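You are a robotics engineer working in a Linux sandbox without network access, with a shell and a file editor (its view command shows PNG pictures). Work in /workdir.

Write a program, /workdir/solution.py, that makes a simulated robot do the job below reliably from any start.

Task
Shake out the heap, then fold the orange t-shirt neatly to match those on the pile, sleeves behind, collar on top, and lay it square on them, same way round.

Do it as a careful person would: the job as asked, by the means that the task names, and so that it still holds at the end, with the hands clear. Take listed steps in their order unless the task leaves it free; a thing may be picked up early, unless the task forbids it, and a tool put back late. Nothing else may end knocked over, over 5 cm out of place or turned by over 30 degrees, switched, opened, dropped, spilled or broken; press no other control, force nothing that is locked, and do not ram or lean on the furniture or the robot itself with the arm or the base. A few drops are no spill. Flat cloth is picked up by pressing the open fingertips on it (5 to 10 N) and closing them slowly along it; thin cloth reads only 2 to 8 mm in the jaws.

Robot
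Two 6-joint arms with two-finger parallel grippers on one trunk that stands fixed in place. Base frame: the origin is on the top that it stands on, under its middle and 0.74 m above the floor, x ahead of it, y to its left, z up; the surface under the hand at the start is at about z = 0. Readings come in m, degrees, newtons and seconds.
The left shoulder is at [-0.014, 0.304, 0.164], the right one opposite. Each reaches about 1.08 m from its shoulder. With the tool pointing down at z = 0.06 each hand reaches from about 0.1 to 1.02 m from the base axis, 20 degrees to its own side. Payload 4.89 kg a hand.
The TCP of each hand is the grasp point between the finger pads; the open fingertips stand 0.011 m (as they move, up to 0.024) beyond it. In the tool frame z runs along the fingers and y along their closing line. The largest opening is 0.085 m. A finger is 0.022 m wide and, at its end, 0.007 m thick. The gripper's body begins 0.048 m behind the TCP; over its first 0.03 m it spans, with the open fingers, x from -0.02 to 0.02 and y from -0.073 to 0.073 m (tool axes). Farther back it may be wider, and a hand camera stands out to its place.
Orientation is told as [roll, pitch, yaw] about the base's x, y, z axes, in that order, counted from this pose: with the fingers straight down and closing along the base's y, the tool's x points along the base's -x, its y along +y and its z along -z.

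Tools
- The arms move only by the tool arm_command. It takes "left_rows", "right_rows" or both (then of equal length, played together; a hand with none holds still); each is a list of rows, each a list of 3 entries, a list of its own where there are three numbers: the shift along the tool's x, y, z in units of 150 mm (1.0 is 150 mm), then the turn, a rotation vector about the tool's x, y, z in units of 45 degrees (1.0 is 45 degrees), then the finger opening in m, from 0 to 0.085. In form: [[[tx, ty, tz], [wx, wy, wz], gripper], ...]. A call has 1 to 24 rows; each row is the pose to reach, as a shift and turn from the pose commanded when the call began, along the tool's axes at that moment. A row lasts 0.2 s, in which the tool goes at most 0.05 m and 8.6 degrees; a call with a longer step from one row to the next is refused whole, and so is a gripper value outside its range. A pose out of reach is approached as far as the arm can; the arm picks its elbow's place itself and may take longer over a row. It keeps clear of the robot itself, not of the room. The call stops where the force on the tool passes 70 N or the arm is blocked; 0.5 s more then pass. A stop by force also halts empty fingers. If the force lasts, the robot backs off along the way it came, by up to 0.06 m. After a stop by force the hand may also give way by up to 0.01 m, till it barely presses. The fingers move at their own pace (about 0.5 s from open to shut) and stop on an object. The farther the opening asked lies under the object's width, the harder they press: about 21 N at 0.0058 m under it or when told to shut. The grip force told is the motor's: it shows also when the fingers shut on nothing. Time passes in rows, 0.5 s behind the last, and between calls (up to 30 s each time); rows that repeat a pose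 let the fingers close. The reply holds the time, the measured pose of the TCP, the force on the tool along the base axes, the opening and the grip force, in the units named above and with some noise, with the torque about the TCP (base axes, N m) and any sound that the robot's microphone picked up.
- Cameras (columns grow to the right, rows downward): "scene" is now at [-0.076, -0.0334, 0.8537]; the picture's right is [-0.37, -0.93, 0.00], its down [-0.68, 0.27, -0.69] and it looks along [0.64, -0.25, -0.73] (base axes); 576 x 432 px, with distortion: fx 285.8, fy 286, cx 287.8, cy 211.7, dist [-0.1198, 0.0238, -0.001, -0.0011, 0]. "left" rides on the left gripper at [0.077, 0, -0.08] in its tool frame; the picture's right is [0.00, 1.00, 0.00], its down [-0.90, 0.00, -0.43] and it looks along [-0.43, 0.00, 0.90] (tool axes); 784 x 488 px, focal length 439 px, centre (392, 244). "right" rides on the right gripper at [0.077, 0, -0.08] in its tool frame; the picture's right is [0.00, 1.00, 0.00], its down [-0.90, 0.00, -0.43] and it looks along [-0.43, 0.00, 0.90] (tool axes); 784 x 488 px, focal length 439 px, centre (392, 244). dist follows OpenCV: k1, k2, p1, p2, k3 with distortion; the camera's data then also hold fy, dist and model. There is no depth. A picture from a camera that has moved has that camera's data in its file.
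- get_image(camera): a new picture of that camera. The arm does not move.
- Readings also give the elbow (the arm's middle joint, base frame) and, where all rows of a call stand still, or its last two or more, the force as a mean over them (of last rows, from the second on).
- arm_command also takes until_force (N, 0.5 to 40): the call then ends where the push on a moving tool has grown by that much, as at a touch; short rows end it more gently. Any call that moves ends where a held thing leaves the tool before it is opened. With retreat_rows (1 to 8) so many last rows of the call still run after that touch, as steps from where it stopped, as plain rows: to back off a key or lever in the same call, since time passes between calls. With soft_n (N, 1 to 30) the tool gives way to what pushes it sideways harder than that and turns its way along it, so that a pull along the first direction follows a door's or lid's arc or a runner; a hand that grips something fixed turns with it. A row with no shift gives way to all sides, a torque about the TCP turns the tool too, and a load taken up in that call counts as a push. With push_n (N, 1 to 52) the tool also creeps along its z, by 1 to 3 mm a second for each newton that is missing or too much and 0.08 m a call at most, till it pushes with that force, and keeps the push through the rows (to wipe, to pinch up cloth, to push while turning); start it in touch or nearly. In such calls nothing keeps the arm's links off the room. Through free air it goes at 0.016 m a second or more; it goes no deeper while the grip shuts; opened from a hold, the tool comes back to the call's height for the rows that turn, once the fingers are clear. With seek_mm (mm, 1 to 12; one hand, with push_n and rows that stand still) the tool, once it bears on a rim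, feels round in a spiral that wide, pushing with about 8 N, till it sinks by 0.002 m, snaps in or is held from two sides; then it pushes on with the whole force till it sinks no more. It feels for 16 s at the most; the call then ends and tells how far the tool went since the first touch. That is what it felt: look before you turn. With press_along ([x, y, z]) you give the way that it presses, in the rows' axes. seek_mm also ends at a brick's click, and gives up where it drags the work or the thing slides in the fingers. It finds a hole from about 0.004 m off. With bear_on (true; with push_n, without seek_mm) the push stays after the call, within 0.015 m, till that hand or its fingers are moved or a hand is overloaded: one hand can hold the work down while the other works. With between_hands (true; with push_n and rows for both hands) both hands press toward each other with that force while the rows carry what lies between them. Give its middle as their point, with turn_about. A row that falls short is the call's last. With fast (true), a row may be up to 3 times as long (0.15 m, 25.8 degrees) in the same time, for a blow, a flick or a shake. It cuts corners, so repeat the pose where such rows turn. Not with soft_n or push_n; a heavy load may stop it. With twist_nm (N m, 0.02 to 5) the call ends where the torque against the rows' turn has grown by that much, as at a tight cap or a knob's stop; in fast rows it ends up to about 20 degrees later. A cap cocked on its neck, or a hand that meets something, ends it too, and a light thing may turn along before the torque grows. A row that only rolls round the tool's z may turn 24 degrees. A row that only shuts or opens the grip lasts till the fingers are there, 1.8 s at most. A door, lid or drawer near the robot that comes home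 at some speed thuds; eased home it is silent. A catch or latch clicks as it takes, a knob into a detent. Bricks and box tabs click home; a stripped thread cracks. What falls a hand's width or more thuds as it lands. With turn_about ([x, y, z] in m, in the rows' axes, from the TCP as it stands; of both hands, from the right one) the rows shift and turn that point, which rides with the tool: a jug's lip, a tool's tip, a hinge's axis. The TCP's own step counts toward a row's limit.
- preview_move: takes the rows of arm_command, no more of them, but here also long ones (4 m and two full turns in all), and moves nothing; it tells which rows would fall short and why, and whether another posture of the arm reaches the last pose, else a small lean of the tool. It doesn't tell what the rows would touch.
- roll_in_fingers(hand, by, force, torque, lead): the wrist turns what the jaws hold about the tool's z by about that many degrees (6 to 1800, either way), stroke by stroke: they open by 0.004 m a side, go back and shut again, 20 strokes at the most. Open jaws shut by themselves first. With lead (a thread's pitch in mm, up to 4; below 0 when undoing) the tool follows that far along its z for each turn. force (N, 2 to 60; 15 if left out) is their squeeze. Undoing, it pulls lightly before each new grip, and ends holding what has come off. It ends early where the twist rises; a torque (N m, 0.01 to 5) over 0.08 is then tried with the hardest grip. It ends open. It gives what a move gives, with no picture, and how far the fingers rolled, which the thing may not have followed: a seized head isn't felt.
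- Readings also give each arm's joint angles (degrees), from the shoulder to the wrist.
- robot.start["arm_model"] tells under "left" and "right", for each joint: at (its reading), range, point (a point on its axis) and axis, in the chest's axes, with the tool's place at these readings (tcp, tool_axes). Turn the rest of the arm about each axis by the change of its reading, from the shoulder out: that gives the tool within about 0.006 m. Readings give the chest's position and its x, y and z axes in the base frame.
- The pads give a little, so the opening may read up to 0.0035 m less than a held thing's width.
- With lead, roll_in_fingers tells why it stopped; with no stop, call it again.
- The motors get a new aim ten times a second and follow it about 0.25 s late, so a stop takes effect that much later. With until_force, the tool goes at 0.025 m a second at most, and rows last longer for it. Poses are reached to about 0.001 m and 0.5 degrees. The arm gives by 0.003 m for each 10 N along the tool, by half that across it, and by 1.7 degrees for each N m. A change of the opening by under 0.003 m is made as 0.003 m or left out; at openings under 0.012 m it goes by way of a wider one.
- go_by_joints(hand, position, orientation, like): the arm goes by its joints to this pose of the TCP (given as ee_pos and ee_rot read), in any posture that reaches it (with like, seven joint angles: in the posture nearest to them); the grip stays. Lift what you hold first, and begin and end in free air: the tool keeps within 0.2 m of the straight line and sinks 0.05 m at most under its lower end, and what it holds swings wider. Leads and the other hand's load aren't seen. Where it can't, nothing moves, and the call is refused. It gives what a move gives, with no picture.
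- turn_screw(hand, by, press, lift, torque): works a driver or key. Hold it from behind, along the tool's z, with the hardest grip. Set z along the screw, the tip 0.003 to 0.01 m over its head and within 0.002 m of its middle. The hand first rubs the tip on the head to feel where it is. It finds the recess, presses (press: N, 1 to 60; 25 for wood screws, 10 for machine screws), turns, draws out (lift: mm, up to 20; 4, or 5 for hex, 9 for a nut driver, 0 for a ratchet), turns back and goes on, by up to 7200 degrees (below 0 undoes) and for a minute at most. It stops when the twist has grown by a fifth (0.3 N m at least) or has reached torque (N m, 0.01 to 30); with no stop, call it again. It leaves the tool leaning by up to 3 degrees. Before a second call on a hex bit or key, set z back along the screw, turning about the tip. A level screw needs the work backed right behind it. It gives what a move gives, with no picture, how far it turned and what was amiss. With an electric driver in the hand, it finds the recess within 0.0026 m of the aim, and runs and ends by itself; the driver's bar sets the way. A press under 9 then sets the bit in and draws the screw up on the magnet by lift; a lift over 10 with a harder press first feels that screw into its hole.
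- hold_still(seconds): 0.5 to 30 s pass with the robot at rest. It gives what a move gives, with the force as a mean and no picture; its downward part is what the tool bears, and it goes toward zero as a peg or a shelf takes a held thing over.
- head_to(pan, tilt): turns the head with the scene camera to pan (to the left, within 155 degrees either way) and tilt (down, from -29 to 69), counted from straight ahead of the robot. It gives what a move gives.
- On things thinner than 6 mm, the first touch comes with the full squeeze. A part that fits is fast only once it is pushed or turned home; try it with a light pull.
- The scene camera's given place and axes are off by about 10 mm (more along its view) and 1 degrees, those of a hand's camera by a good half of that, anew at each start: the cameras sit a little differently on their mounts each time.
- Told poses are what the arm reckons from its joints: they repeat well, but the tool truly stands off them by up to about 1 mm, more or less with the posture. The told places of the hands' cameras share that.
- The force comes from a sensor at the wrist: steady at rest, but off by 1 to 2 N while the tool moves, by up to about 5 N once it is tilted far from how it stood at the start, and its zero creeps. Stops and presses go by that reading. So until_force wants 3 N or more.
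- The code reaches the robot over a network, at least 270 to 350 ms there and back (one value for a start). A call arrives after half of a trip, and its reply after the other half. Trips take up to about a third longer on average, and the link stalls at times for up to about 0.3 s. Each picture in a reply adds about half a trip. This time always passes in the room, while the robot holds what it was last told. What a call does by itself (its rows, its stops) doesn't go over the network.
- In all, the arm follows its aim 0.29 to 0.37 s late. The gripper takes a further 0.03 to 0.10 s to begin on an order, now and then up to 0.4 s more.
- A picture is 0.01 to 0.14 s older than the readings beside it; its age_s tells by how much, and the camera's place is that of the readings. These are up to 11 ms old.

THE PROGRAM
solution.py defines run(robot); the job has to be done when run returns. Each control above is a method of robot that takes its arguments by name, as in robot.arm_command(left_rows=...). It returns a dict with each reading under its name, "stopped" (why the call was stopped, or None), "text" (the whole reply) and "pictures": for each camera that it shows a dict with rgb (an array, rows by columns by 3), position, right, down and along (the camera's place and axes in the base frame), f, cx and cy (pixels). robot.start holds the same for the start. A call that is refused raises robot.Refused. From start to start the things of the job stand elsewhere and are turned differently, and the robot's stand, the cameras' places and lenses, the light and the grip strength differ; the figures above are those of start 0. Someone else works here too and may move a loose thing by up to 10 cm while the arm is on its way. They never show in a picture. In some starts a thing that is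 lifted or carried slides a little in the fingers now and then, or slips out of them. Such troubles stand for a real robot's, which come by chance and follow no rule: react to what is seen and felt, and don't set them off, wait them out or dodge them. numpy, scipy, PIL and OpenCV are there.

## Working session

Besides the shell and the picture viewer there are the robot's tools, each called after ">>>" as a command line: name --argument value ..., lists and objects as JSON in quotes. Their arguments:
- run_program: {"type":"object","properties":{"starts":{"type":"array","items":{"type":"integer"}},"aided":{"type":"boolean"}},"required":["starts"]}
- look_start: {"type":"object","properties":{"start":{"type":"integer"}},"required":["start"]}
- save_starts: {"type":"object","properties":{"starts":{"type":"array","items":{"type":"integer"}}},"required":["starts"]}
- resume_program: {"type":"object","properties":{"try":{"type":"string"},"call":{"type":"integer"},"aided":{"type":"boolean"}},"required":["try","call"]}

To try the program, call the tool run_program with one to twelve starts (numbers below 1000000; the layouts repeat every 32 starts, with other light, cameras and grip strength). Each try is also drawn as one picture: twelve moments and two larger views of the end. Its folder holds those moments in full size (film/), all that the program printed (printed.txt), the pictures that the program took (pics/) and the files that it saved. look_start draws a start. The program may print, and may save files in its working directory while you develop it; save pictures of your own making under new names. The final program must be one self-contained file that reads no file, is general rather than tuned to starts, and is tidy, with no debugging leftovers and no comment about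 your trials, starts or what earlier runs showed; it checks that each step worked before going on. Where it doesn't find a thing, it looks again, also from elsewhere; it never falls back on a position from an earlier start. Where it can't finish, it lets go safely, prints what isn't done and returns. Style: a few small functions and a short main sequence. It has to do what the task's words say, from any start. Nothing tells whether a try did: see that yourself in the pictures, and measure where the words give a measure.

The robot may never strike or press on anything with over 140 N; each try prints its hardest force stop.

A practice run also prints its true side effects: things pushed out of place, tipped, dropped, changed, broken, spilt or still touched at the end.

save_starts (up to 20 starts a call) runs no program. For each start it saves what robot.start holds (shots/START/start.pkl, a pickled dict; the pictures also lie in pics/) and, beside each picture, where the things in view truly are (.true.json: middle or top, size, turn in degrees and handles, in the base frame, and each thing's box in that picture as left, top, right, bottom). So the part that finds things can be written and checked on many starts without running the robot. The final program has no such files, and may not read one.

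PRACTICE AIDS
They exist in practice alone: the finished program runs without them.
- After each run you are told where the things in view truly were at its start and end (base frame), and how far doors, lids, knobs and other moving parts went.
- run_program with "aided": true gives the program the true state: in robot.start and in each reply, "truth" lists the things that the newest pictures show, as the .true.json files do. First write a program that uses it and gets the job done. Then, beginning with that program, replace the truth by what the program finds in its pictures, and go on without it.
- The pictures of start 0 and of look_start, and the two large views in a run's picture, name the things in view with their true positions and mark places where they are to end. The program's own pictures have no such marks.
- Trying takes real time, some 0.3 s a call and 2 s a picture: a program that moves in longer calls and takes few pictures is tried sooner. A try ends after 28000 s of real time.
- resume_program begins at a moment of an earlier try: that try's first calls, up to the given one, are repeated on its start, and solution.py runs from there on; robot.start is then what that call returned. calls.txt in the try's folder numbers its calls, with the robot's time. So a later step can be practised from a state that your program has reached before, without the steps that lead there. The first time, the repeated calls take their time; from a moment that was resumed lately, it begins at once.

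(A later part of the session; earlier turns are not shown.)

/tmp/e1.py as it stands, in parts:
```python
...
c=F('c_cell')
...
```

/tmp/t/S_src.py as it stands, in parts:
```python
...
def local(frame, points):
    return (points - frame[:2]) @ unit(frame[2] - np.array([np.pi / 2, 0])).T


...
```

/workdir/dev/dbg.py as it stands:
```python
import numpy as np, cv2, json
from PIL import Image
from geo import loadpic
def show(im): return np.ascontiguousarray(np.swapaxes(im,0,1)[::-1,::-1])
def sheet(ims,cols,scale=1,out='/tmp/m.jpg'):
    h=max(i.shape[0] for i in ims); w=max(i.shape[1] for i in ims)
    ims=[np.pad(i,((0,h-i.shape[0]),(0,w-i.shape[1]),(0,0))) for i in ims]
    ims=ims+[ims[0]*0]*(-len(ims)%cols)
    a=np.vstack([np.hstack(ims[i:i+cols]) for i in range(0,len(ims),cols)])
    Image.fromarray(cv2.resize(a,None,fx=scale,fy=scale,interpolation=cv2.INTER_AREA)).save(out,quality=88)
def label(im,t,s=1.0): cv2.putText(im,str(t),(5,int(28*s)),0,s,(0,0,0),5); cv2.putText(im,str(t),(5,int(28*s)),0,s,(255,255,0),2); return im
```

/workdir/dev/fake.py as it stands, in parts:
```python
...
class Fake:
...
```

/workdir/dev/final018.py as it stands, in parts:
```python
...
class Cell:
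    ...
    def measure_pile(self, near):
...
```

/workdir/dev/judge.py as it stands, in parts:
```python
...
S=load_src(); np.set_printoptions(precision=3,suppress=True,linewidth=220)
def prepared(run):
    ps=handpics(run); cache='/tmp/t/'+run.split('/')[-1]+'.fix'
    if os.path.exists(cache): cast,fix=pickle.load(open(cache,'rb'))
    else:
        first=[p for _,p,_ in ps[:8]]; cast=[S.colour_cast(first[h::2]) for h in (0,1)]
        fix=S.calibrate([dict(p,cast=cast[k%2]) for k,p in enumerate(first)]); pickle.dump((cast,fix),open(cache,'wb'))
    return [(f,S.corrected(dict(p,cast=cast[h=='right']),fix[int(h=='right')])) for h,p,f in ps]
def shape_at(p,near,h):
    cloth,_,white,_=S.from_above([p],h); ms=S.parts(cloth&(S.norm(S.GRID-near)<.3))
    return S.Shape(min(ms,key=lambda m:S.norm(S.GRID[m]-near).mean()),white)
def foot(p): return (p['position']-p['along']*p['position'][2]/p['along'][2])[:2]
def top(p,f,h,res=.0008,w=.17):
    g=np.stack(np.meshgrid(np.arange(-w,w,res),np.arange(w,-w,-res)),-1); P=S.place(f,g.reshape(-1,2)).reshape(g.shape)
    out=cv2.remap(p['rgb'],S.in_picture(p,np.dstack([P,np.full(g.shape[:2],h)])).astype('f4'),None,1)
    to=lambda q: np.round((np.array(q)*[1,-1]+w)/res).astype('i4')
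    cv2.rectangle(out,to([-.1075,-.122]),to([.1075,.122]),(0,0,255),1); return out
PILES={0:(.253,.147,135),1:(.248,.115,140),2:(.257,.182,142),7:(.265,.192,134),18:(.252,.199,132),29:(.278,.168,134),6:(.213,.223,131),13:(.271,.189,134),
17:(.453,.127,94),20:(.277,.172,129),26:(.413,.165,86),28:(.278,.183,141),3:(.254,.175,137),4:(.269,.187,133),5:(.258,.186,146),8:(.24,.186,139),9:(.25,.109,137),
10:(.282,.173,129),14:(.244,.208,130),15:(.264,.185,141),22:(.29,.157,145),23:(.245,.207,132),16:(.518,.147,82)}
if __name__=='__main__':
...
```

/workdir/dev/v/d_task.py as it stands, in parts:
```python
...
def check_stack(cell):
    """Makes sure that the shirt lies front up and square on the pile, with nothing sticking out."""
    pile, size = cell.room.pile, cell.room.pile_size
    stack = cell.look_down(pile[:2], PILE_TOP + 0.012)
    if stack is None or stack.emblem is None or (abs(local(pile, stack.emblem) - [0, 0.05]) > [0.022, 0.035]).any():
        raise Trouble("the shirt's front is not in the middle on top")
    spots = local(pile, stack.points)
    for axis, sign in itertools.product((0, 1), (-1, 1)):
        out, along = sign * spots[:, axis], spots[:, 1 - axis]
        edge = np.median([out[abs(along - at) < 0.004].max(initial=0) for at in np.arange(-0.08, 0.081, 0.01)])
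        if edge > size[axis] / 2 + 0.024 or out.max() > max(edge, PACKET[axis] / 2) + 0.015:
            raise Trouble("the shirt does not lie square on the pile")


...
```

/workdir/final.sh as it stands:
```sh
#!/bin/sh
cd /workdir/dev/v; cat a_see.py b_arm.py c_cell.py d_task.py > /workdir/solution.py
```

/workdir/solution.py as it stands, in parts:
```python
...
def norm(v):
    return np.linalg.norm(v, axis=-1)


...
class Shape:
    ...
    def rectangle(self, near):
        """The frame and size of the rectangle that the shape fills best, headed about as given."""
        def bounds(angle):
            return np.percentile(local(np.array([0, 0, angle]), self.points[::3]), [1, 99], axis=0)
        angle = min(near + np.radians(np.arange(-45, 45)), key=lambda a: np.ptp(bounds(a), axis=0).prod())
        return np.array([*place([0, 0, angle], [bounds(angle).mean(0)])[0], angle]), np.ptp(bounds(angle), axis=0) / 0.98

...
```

```bash
cd /workdir; sed -i 's|out.max() > max(edge, PACKET\[axis\] / 2) + 0.015:|out.max() > edge + 0.015:|' dev/v/d_task.py; sh final.sh; diff dev/final018.py solution.py; python3 -m py_compile solution.py && echo compiles; cp solution.py dev/final020.py; ls runs | grep -E "start(835|841|842|844|846|848|851|853|854|855|856|858)$"
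cat > dev/checktest.py <<'EOF'
"""Runs check_stack on each try's last picture, with the pile as the program measured it just before."""
import sys; sys.path.insert(0,'/workdir/dev')
from judge import *
from fake import Fake
for run in sorted(glob.glob(f'runs/{sys.argv[1]}_*')):
    ps=prepared(run); c=S.Cell(Fake(0))
    c.view_of=lambda point: ps[-5][1]; ok=c.measure_pile(foot(ps[-5][1]))
    if not ok: c.view_of=lambda point: ps[8][1]; c.measure_pile(foot(ps[8][1]))
    c.view_of=lambda point: ps[-1][1]
    try: S.check_stack(c); print(run[5:],'passes',ok)
    except S.Trouble as t: print(run[5:],'FLAGGED:',t,ok)
EOF
timeout 400 python3 dev/checktest.py 018; timeout 150 python3 dev/checktest.py 014 2>&1 | tail -14
```

```text
1078c1078
<         if edge > size[axis] / 2 + 0.024 or out.max() > max(edge, PACKET[axis] / 2) + 0.015:
---
>         if edge > size[axis] / 2 + 0.024 or out.max() > edge + 0.015:
compiles
018_start800 passes True
018_start801 passes True
018_start802 passes True
018_start806 passes True
018_start807 passes True
018_start813 passes True
018_start817 passes False
018_start818 passes True
018_start820 passes True
018_start826 FLAGGED: the shirt does not lie square on the pile True
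018_start828 passes False
018_start829 passes True
014_start320 passes True
014_start330 passes True
014_start336 passes True
014_start344 FLAGGED: the shirt does not lie square on the pile True
014_start346 passes True
014_start350 passes True
014_start361 passes False
014_start367 passes True
014_start369 passes True
014_start372 passes True
014_start379 passes True
014_start383 passes True
```

```bash
cd /workdir; grep -i "failed\|Looking\|lies folded\|Not done" runs/014_start344/printed.txt; python3 - <<'EOF'
import sys; sys.path.insert(0,'/workdir/dev')
from judge import *
from fake import Fake
ps=prepared('runs/014_start344'); c=S.Cell(Fake(0)); c.view_of=lambda point: ps[-5][1]; c.measure_pile(foot(ps[-5][1])); pile=c.room.pile
s=shape_at(ps[-1][1],pile[:2],.053); q=S.local(pile,s.points); res=[]
for ax,sg in ((0,-1),(0,1),(1,-1),(1,1)):
    prof=[(sg*q[abs(q[:,1-ax]-t)<.004,ax]).max(initial=0) for t in np.arange(-.08,.081,.01)]
    res.append((np.median(prof),(sg*q[:,ax]).max()))
print(c.room.pile_size,np.array(res).T)
sheet([top(ps[-5][1],pile,.031),top(ps[-1][1],pile,.056)],2,1.2)
EOF
```

```text
The shirt lies folded on the pile.
[0.204 0.224] [[0.111 0.107 0.115 0.107]
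 [0.12  0.119 0.124 0.125]]
```

View /tmp/m.jpg

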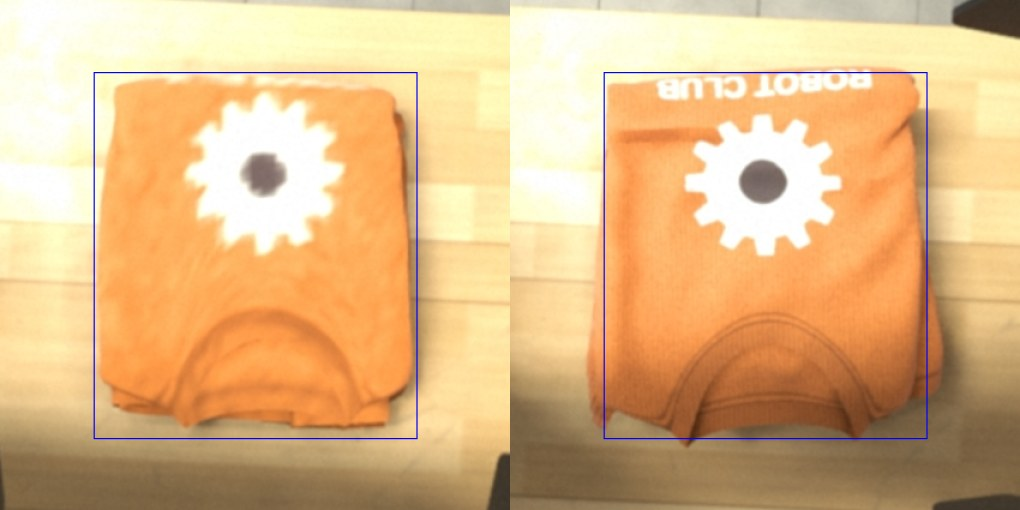

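```bash
cd /workdir; sed -i 's|out.max() > edge + 0.015:|out.max() > max(edge, size[axis] / 2) + 0.015:|' dev/v/d_task.py; sh final.sh; diff dev/final018.py solution.py; python3 -m py_compile solution.py && echo compiles; cp solution.py dev/final020.py; timeout 250 python3 dev/checktest.py 018; timeout 250 python3 dev/checktest.py 014
```

```text
1078c1078
<         if edge > size[axis] / 2 + 0.024 or out.max() > max(edge, PACKET[axis] / 2) + 0.015:
---
>         if edge > size[axis] / 2 + 0.024 or out.max() > max(edge, size[axis] / 2) + 0.015:
compiles
018_start800 passes True
018_start801 passes True
018_start802 passes True
018_start806 passes True
018_start807 passes True
018_start813 passes True
018_start817 passes False
018_start818 passes True
018_start820 passes True
018_start826 FLAGGED: the shirt does not lie square on the pile True
018_start828 passes False
018_start829 passes True
014_start320 passes True
014_start330 passes True
014_start336 passes True
014_start344 passes True
014_start346 passes True
014_start350 passes True
014_start361 passes False
014_start367 passes True
014_start369 passes True
014_start372 passes True
014_start379 passes True
014_start383 passes True
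```

>>> run_program --starts '[835,841,842,844,846,848,851,853,854,855,856,858]' --aided false

```text
start 835: the program ran to its end; ended at 250 s after 81 calls; force stops 0; side effects: none; picture: runs/020_start835/film.png
truly, at the start (base frame, m): orange t-shirt middle [0.457, -0.311, 0.002], its own corners (two of the hem, then the upper outer ends) [[0.513, -0.623, 0.002], [0.77, -0.364, 0.003], [0.56, -0.027, 0.003], [0.174, -0.416, 0.003]], the middle of its top edge [0.298, -0.153, 0.002], 100% lying open; folded orange t-shirt middle [0.254, 0.175, 0.031], turned 137.0 degrees; folded orange t-shirt middle [0.252, 0.165, 0.01], turned 135.0 degrees
truly, at the end (base frame, m): orange t-shirt middle [0.25, 0.179, 0.053], its own corners (two of the hem, then the upper outer ends) [[0.207, 0.085, 0.046], [0.107, 0.175, 0.046], [0.219, 0.115, 0.05], [0.174, 0.181, 0.063]], the middle of its top edge [0.164, 0.086, 0.038], 29% lying open; folded orange t-shirt middle [0.252, 0.165, 0.01], turned 135.0 degrees
The shirt lies folded on the pile.

start 841: the program ran to its end; ended at 225 s after 78 calls; force stops 0; side effects: none; picture: runs/020_start841/film.png
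truly, at the start (base frame, m): orange t-shirt middle [0.459, -0.368, 0.002], its own corners (two of the hem, then the upper outer ends) [[0.516, -0.68, 0.002], [0.772, -0.42, 0.003], [0.561, -0.084, 0.003], [0.176, -0.475, 0.003]], the middle of its top edge [0.299, -0.211, 0.002], 100% lying open; folded orange t-shirt middle [0.25, 0.109, 0.031], turned 137.0 degrees; folded orange t-shirt middle [0.247, 0.099, 0.01], turned 135.0 degrees
truly, at the end (base frame, m): orange t-shirt middle [0.266, 0.125, 0.053], its own corners (two of the hem, then the upper outer ends) [[0.205, -0.011, 0.049], [0.127, 0.075, 0.049], [0.304, 0.067, 0.059], [0.204, 0.168, 0.05]], the middle of its top edge [0.195, 0.033, 0.05], 27% lying open; folded orange t-shirt middle [0.25, 0.109, 0.031], turned 137.0 degrees; folded orange t-shirt middle [0.247, 0.099, 0.01], turned 135.0 degrees
The shirt lies folded on the pile.

start 842: the program ran to its end; ended at 226 s after 81 calls; force stops 0; side effects: none; picture: runs/020_start842/film.png
truly, at the start (base frame, m): orange t-shirt middle [0.453, -0.311, 0.002], its own corners (two of the hem, then the upper outer ends) [[0.508, -0.623, 0.002], [0.765, -0.365, 0.003], [0.556, -0.027, 0.003], [0.169, -0.416, 0.003]], the middle of its top edge [0.294, -0.153, 0.002], 100% lying open; folded orange t-shirt middle [0.282, 0.173, 0.031], turned 129.0 degrees; folded orange t-shirt middle [0.273, 0.169, 0.01], turned 126.0 degrees
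truly, at the end (base frame, m): orange t-shirt middle [0.296, 0.18, 0.054], its own corners (two of the hem, then the upper outer ends) [[0.22, 0.069, 0.049], [0.141, 0.164, 0.045], [0.352, 0.116, 0.049], [0.23, 0.207, 0.056]], the middle of its top edge [0.207, 0.098, 0.047], 26% lying open; folded orange t-shirt middle [0.282, 0.173, 0.031], turned 129.0 degrees; folded orange t-shirt middle [0.273, 0.169, 0.01], turned 126.0 degrees
The shirt lies folded on the pile.

start 844: the program ran to its end; ended at 620 s after 195 calls; force stops 0; side effects: none; picture: runs/020_start844/film.png
truly, at the start (base frame, m): orange t-shirt middle [0.478, -0.162, 0.038], its own corners (two of the hem, then the upper outer ends) [[0.423, -0.125, 0.002], [0.476, -0.135, 0.002], [0.558, -0.234, 0.001], [0.417, -0.204, 0.001]], the middle of its top edge [0.5, -0.197, 0.052], 16% lying open; folded orange t-shirt middle [0.247, 0.208, 0.031], turned 141.0 degrees; folded orange t-shirt middle [0.245, 0.193, 0.01], turned 139.0 degrees
truly, at the end (base frame, m): orange t-shirt middle [0.257, 0.218, 0.053], its own corners (two of the hem, then the upper outer ends) [[0.209, 0.09, 0.054], [0.12, 0.157, 0.049], [0.267, 0.153, 0.056], [0.204, 0.235, 0.053]], the middle of its top edge [0.2, 0.128, 0.059], 28% lying open; folded orange t-shirt middle [0.247, 0.208, 0.031], turned 141.0 degrees; folded orange t-shirt middle [0.245, 0.193, 0.01], turned 139.0 degrees
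The shirt lies folded on the pile.

start 846: the program ran to its end; ended at 1233 s after 412 calls; force stops 0; side effects: none; picture: runs/020_start846/film.png
truly, at the start (base frame, m): orange t-shirt middle [0.431, -0.253, 0.002], its own corners (two of the hem, then the upper outer ends) [[0.485, -0.566, 0.002], [0.744, -0.309, 0.003], [0.537, 0.03, 0.003], [0.147, -0.356, 0.003]], the middle of its top edge [0.274, -0.094, 0.002], 100% lying open; folded orange t-shirt middle [0.244, 0.208, 0.031], turned 130.0 degrees; folded orange t-shirt middle [0.237, 0.203, 0.01], turned 127.0 degrees
truly, at the end (base frame, m): orange t-shirt middle [0.245, 0.214, 0.054], its own corners (two of the hem, then the upper outer ends) [[0.187, 0.094, 0.048], [0.124, 0.192, 0.05], [0.236, 0.157, 0.05], [0.177, 0.237, 0.057]], the middle of its top edge [0.144, 0.143, 0.042], 27% lying open; folded orange t-shirt middle [0.244, 0.208, 0.031], turned 130.0 degrees; folded orange t-shirt middle [0.237, 0.203, 0.01], turned 127.0 degrees
This attempt failed: the shirt does not lie square on the pile.
This attempt failed: the shirt does not lie square on the pile.
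The shirt lies folded on the pile.

start 848: the program ran to its end; ended at 502 s after 157 calls; force stops 0; side effects: none; picture: runs/020_start848/film.png
truly, at the start (base frame, m): orange t-shirt middle [0.423, -0.253, 0.038], its own corners (two of the hem, then the upper outer ends) [[0.411, -0.187, 0.002], [0.441, -0.232, 0.002], [0.429, -0.36, 0.001], [0.351, -0.239, 0.001]], the middle of its top edge [0.414, -0.293, 0.052], 16% lying open; folded orange t-shirt middle [0.518, 0.147, 0.031], turned 82.0 degrees; folded orange t-shirt middle [0.508, 0.151, 0.01], turned 79.0 degrees
truly, at the end (base frame, m): orange t-shirt middle [0.526, 0.146, 0.054], its own corners (two of the hem, then the upper outer ends) [[0.401, 0.096, 0.051], [0.444, 0.217, 0.047], [0.47, 0.1, 0.058], [0.508, 0.195, 0.053]], the middle of its top edge [0.399, 0.161, 0.041], 28% lying open; folded orange t-shirt middle [0.518, 0.147, 0.031], turned 82.0 degrees; folded orange t-shirt middle [0.508, 0.151, 0.01], turned 79.0 degrees
The shirt lies folded on the pile.

start 851: the program ran to its end; ended at 535 s after 166 calls; force stops 0; side effects: none; picture: runs/020_start851/film.png
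truly, at the start (base frame, m): orange t-shirt middle [0.456, -0.135, 0.035], its own corners (two of the hem, then the upper outer ends) [[0.518, -0.083, 0.002], [0.474, -0.148, 0.002], [0.376, -0.079, 0.001], [0.551, -0.145, 0.004]], the middle of its top edge [0.362, -0.153, 0.001], 17% lying open; folded orange t-shirt middle [0.228, 0.21, 0.031], turned 146.0 degrees
truly, at the end (base frame, m): orange t-shirt middle [0.223, 0.217, 0.053], its own corners (two of the hem, then the upper outer ends) [[0.206, 0.09, 0.043], [0.103, 0.17, 0.052], [0.232, 0.158, 0.046], [0.17, 0.218, 0.059]], the middle of its top edge [0.139, 0.121, 0.042], 29% lying open; folded orange t-shirt middle [0.229, 0.194, 0.01], turned 144.0 degrees
The shirt lies folded on the pile.

start 853: the program ran to its end; ended at 574 s after 175 calls; force stops 0; side effects: none; picture: runs/020_start853/film.png
truly, at the start (base frame, m): orange t-shirt middle [0.434, -0.085, 0.038], its own corners (two of the hem, then the upper outer ends) [[0.489, -0.122, 0.002], [0.436, -0.112, 0.002], [0.354, -0.013, 0.001], [0.495, -0.043, 0.001]], the middle of its top edge [0.412, -0.05, 0.052], 16% lying open
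truly, at the end (base frame, m): orange t-shirt middle [0.216, 0.244, 0.053], its own corners (two of the hem, then the upper outer ends) [[0.159, 0.121, 0.05], [0.057, 0.224, 0.036], [0.204, 0.182, 0.059], [0.178, 0.264, 0.046]], the middle of its top edge [0.139, 0.159, 0.054], 29% lying open; folded orange t-shirt middle [0.209, 0.238, 0.031], turned 132.0 degrees; folded orange t-shirt middle [0.203, 0.232, 0.01], turned 129.0 degrees
The shirt lies folded on the pile.

start 854: the program ran to its end; ended at 247 s after 83 calls; force stops 0; side effects: none; picture: runs/020_start854/film.png
truly, at the start (base frame, m): orange t-shirt middle [0.507, -0.334, 0.002], its own corners (two of the hem, then the upper outer ends) [[0.567, -0.646, 0.002], [0.82, -0.384, 0.003], [0.607, -0.049, 0.003], [0.225, -0.443, 0.003]], the middle of its top edge [0.346, -0.178, 0.002], 100% lying open; folded orange t-shirt middle [0.29, 0.157, 0.031], turned 145.0 degrees; folded orange t-shirt middle [0.291, 0.14, 0.01], turned 142.0 degrees
truly, at the end (base frame, m): orange t-shirt middle [0.287, 0.169, 0.053], its own corners (two of the hem, then the upper outer ends) [[0.261, 0.049, 0.047], [0.172, 0.114, 0.049], [0.316, 0.098, 0.051], [0.206, 0.17, 0.057]], the middle of its top edge [0.188, 0.092, 0.045], 27% lying open; folded orange t-shirt middle [0.29, 0.157, 0.031], turned 145.0 degrees; folded orange t-shirt middle [0.291, 0.14, 0.01], turned 142.0 degrees
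The shirt lies folded on the pile.

start 855: the program ran to its end; ended at 237 s after 79 calls; force stops 0; side effects: none; picture: runs/020_start855/film.png
truly, at the start (base frame, m): orange t-shirt middle [0.459, -0.316, 0.002], its own corners (two of the hem, then the upper outer ends) [[0.513, -0.629, 0.002], [0.771, -0.371, 0.003], [0.564, -0.032, 0.002], [0.175, -0.419, 0.003]], the middle of its top edge [0.301, -0.157, 0.002], 100% lying open; folded orange t-shirt middle [0.245, 0.207, 0.031], turned 132.0 degrees; folded orange t-shirt middle [0.239, 0.2, 0.01], turned 129.0 degrees
truly, at the end (base frame, m): orange t-shirt middle [0.245, 0.214, 0.053], its own corners (two of the hem, then the upper outer ends) [[0.187, 0.104, 0.047], [0.098, 0.209, 0.041], [0.25, 0.137, 0.051], [0.173, 0.242, 0.055]], the middle of its top edge [0.148, 0.139, 0.043], 27% lying open; folded orange t-shirt middle [0.245, 0.207, 0.031], turned 132.0 degrees; folded orange t-shirt middle [0.239, 0.2, 0.01], turned 129.0 degrees
The shirt lies folded on the pile.

start 856: the program ran to its end; ended at 416 s after 131 calls; force stops 0; side effects: none; picture: runs/020_start856/film.png
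truly, at the start (base frame, m): orange t-shirt middle [0.478, -0.162, 0.038], its own corners (two of the hem, then the upper outer ends) [[0.423, -0.125, 0.002], [0.476, -0.135, 0.002], [0.558, -0.234, 0.001], [0.417, -0.204, 0.001]], the middle of its top edge [0.5, -0.197, 0.052], 16% lying open; folded orange t-shirt middle [0.258, 0.177, 0.031], turned 138.0 degrees; folded orange t-shirt middle [0.255, 0.167, 0.01], turned 135.0 degrees
truly, at the end (base frame, m): orange t-shirt middle [0.269, 0.187, 0.053], its own corners (two of the hem, then the upper outer ends) [[0.224, 0.051, 0.048], [0.13, 0.154, 0.051], [0.279, 0.137, 0.048], [0.224, 0.216, 0.061]], the middle of its top edge [0.189, 0.103, 0.049], 27% lying open; folded orange t-shirt middle [0.258, 0.177, 0.031], turned 138.0 degrees; folded orange t-shirt middle [0.255, 0.167, 0.01], turned 135.0 degrees
The shirt lies folded on the pile.

start 858: the program ran to its end; ended at 1835 s after 523 calls; force stops 0; side effects: none; picture: runs/020_start858/film.png
truly, at the start (base frame, m): orange t-shirt middle [0.343, -0.252, 0.035], its own corners (two of the hem, then the upper outer ends) [[0.262, -0.245, 0.002], [0.339, -0.23, 0.002], [0.36, -0.348, 0.001], [0.283, -0.177, 0.004]], the middle of its top edge [0.422, -0.306, 0.001], 17% lying open; folded orange t-shirt middle [0.413, 0.165, 0.031], turned 86.0 degrees; folded orange t-shirt middle [0.404, 0.166, 0.01], turned 83.0 degrees
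truly, at the end (base frame, m): orange t-shirt middle [0.431, 0.168, 0.054], its own corners (two of the hem, then the upper outer ends) [[0.309, 0.123, 0.054], [0.338, 0.223, 0.058], [0.393, 0.119, 0.051], [0.404, 0.23, 0.055]], the middle of its top edge [0.314, 0.197, 0.048], 27% lying open; folded orange t-shirt middle [0.413, 0.165, 0.031], turned 86.0 degrees; folded orange t-shirt middle [0.404, 0.166, 0.01], turned 83.0 degrees
This attempt failed: the shirt's front is not in the middle on top.
The shirt lies folded on the pile.
```

```bash
cd /workdir; sed -i 's|16:(.518,.147,82)}|16:(.518,.147,82),12:(.247,.208,141),19:(.228,.21,146),21:(.209,.238,132),24:(.258,.177,138)}|' dev/judge.py; timeout 300 python3 dev/judge.py 020; cmp solution.py runs/020_start858/solution.py && echo "same file as tried"; for r in runs/020_*; do echo "$r: $(cat $r/printed.txt | tr '\n' '|')"; done
```

```text
020_start835 size [0.214 0.247] full [0.225 0.257] edge-pile [ 0.001 -0.006  0.005 -0.003] out [0.01  0.005 0.009 0.003] emb [0.009 0.023] turn -1.0 fill 0.98
020_start841 size [0.202 0.236] full [0.213 0.248] edge-pile [-0.008 -0.008 -0.012  0.003] out [0.008 0.006 0.007 0.006] emb [0.006 0.063] turn 0.0 fill 0.99
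020_start842 size [0.205 0.232] full [0.217 0.252] edge-pile [-0.006 -0.01  -0.009 -0.006] out [0.014 0.003 0.012 0.011] emb [-0.001  0.05 ] turn 0.0 fill 0.96
020_start844 size [0.21  0.237] full [0.222 0.245] edge-pile [-0.004 -0.003 -0.009  0.001] out [0.009 0.005 0.005 0.004] emb [0.004 0.061] turn -2.0 fill 0.98
020_start846 size [0.198 0.234] full [0.209 0.246] edge-pile [-0.011 -0.008 -0.002 -0.009] out [0.012 0.002 0.007 0.006] emb [0.008 0.032] turn -3.0 fill 0.97
020_start848 size [0.208 0.239] full [0.22 0.25] edge-pile [-0.005 -0.003 -0.005  0.   ] out [0.01  0.002 0.01  0.002] emb [0.004 0.028] turn -1.0 fill 0.99
020_start851 size [0.217 0.245] full [0.226 0.257] edge-pile [ 0.01  -0.01   0.004 -0.004] out [0.007 0.005 0.009 0.004] emb [-0.008  0.029] turn -3.0 fill 0.97
020_start853 size [0.22 0.23] full [0.233 0.242] edge-pile [ 0.002 -0.002 -0.009 -0.007] out [0.011 0.007 0.005 0.009] emb [-0.     0.052] turn 1.0 fill 0.97
020_start854 size [0.213 0.242] full [0.227 0.26 ] edge-pile [ 0.007 -0.01  -0.006 -0.001] out [0.013 0.002 0.015 0.009] emb [-0.014  0.04 ] turn -7.0 fill 0.96
020_start855 size [0.21  0.239] full [0.224 0.251] edge-pile [-0.001 -0.01  -0.003 -0.002] out [0.015 0.005 0.009 0.003] emb [-0.004  0.037] turn -1.0 fill 0.96
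020_start856 size [0.211 0.23 ] full [0.225 0.245] edge-pile [-0.002 -0.004 -0.011 -0.004] out [0.011 0.005 0.008 0.007] emb [0.009 0.051] turn -4.0 fill 0.99
020_start858 size [0.209 0.234] full [0.222 0.247] edge-pile [ 0.002 -0.008 -0.013  0.005] out [0.009 0.004 0.007 0.005] emb [-0.002  0.039] turn -6.0 fill 0.98
same file as tried
runs/020_start835: The shirt lies folded on the pile.|
runs/020_start841: The shirt lies folded on the pile.|
runs/020_start842: The shirt lies folded on the pile.|
runs/020_start844: The shirt lies folded on the pile.|
runs/020_start846: This attempt failed: the shirt does not lie square on the pile.|This attempt failed: the shirt does not lie square on the pile.|The shirt lies folded on the pile.|
runs/020_start848: The shirt lies folded on the pile.|
runs/020_start851: The shirt lies folded on the pile.|
runs/020_start853: The shirt lies folded on the pile.|
runs/020_start854: The shirt lies folded on the pile.|
runs/020_start855: The shirt lies folded on the pile.|
runs/020_start856: The shirt lies folded on the pile.|
runs/020_start858: This attempt failed: the shirt's front is not in the middle on top.|The shirt lies folded on the pile.|
```

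View /tmp/m.jpg

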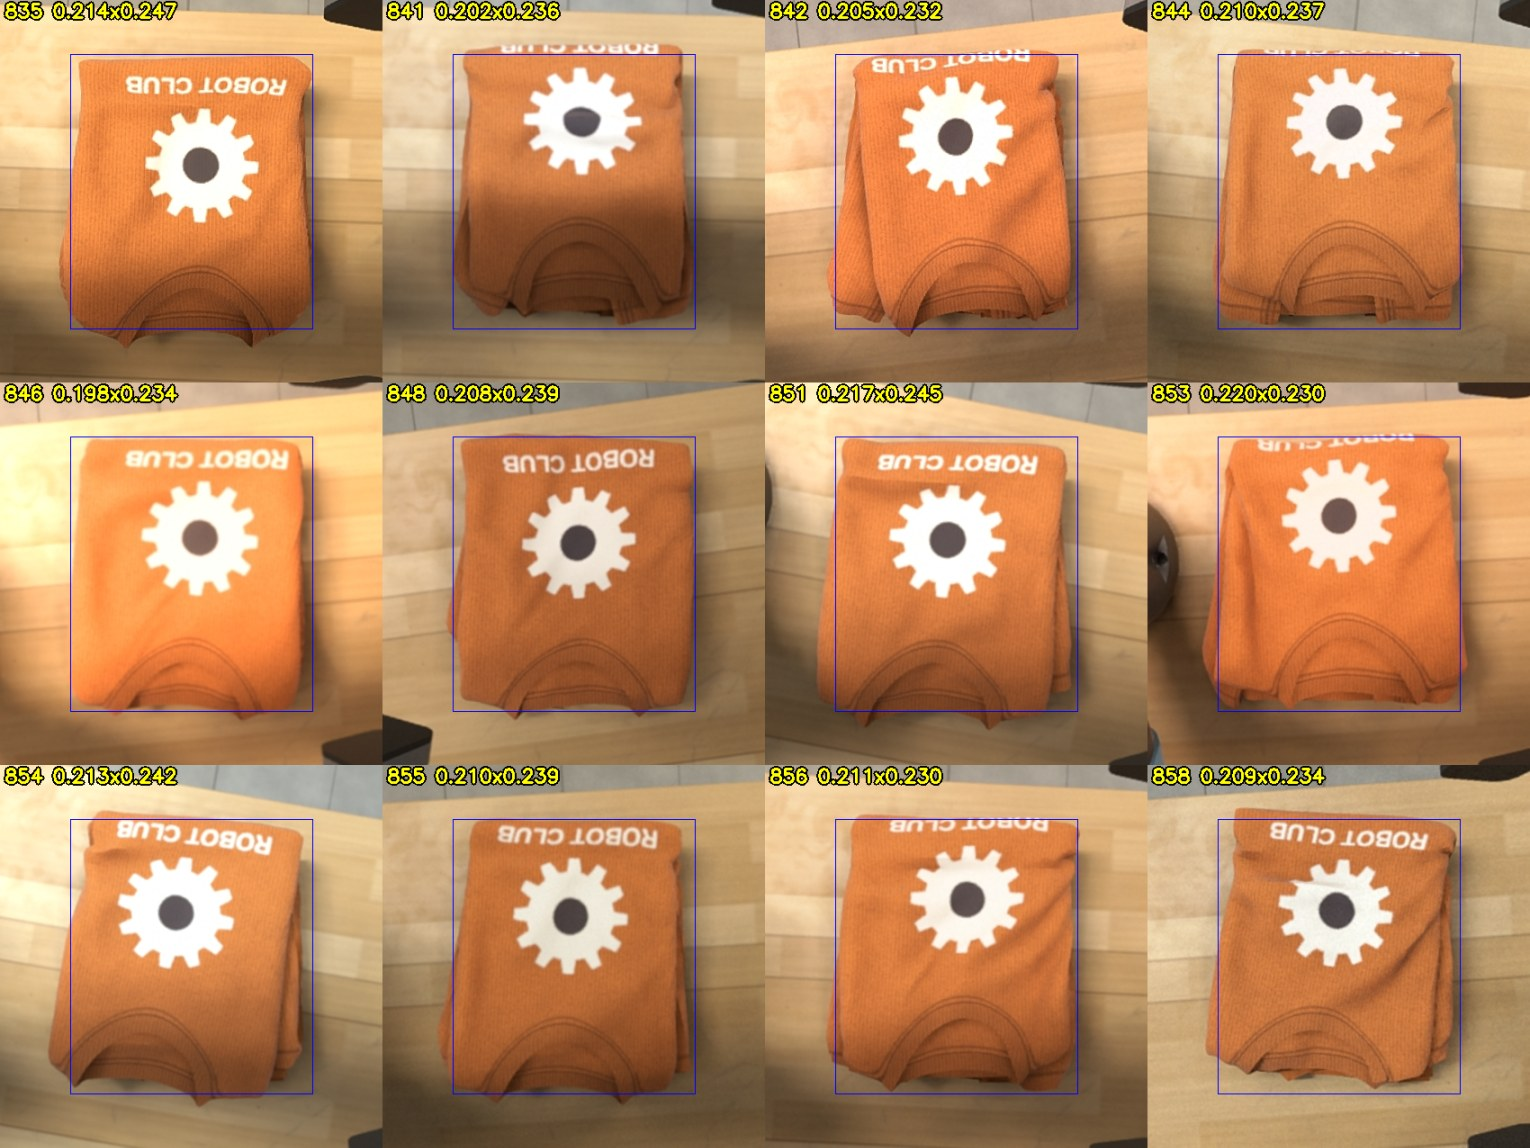

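```bash
cd /workdir; timeout 120 python3 - <<'EOF'
import sys; sys.path.insert(0,'/workdir/dev')
from judge import *
np.set_printoptions(precision=4)
def measure(p,pile):
    s=shape_at(p,pile[:2],.053); q=S.local(pile,s.points); fr,sz=s.rectangle(pile[2]); own=S.local(fr,s.points); res=[]
    for ax,sg in ((0,-1),(0,1),(1,-1),(1,1)):
        prof=[(sg*q[abs(q[:,1-ax]-t)<.004,ax]).max(initial=0) for t in np.arange(-.08,.081,.01)]
        res.append(((sg*q[:,ax]).max()-np.median(prof),(sg*own[:,ax]).max()-sz[ax]/2))
    return np.array(res).max(0)
def pile_of(n): x,y,yaw=PILES[n%32]; return np.array([x,y,np.radians(yaw-90)])
for n in (842,854,855): print(n,'beyond median edge, beyond own rectangle',measure(prepared(f'runs/020_start{n}')[-1][1],pile_of(n)))
ims=[]
for n in (846,858):
    pile=pile_of(n); ps=prepared(f'runs/020_start{n}')
    near=[k for k,(f,p) in enumerate(ps) if k>8 and p['along'][2]<-.985 and S.norm(foot(p)-pile[:2])<.06]
    for k in near: ims.append(label(top(ps[k][1],pile,.05),f'{n} #{k}',.7))
sheet(ims[:12],4,.8)
EOF
cmp solution.py dev/final020.py && echo final in place
```

```text
842 beyond median edge, beyond own rectangle [0.0141 0.0111]
854 beyond median edge, beyond own rectangle [0.0146 0.0089]
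855 beyond median edge, beyond own rectangle [0.015  0.0084]
final in place
```

View /tmp/m.jpg

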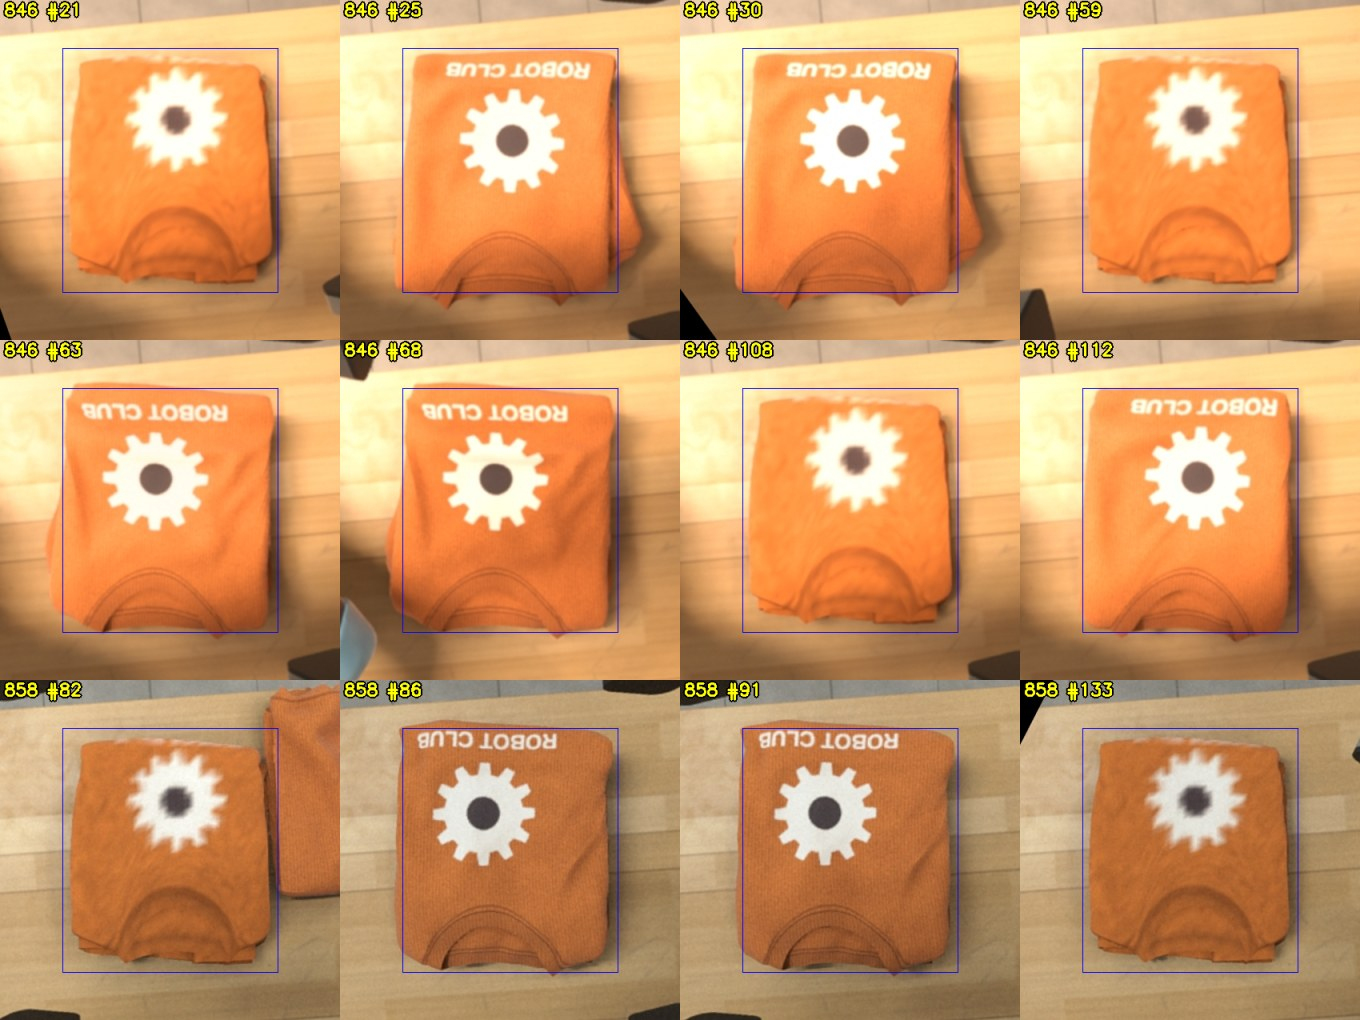

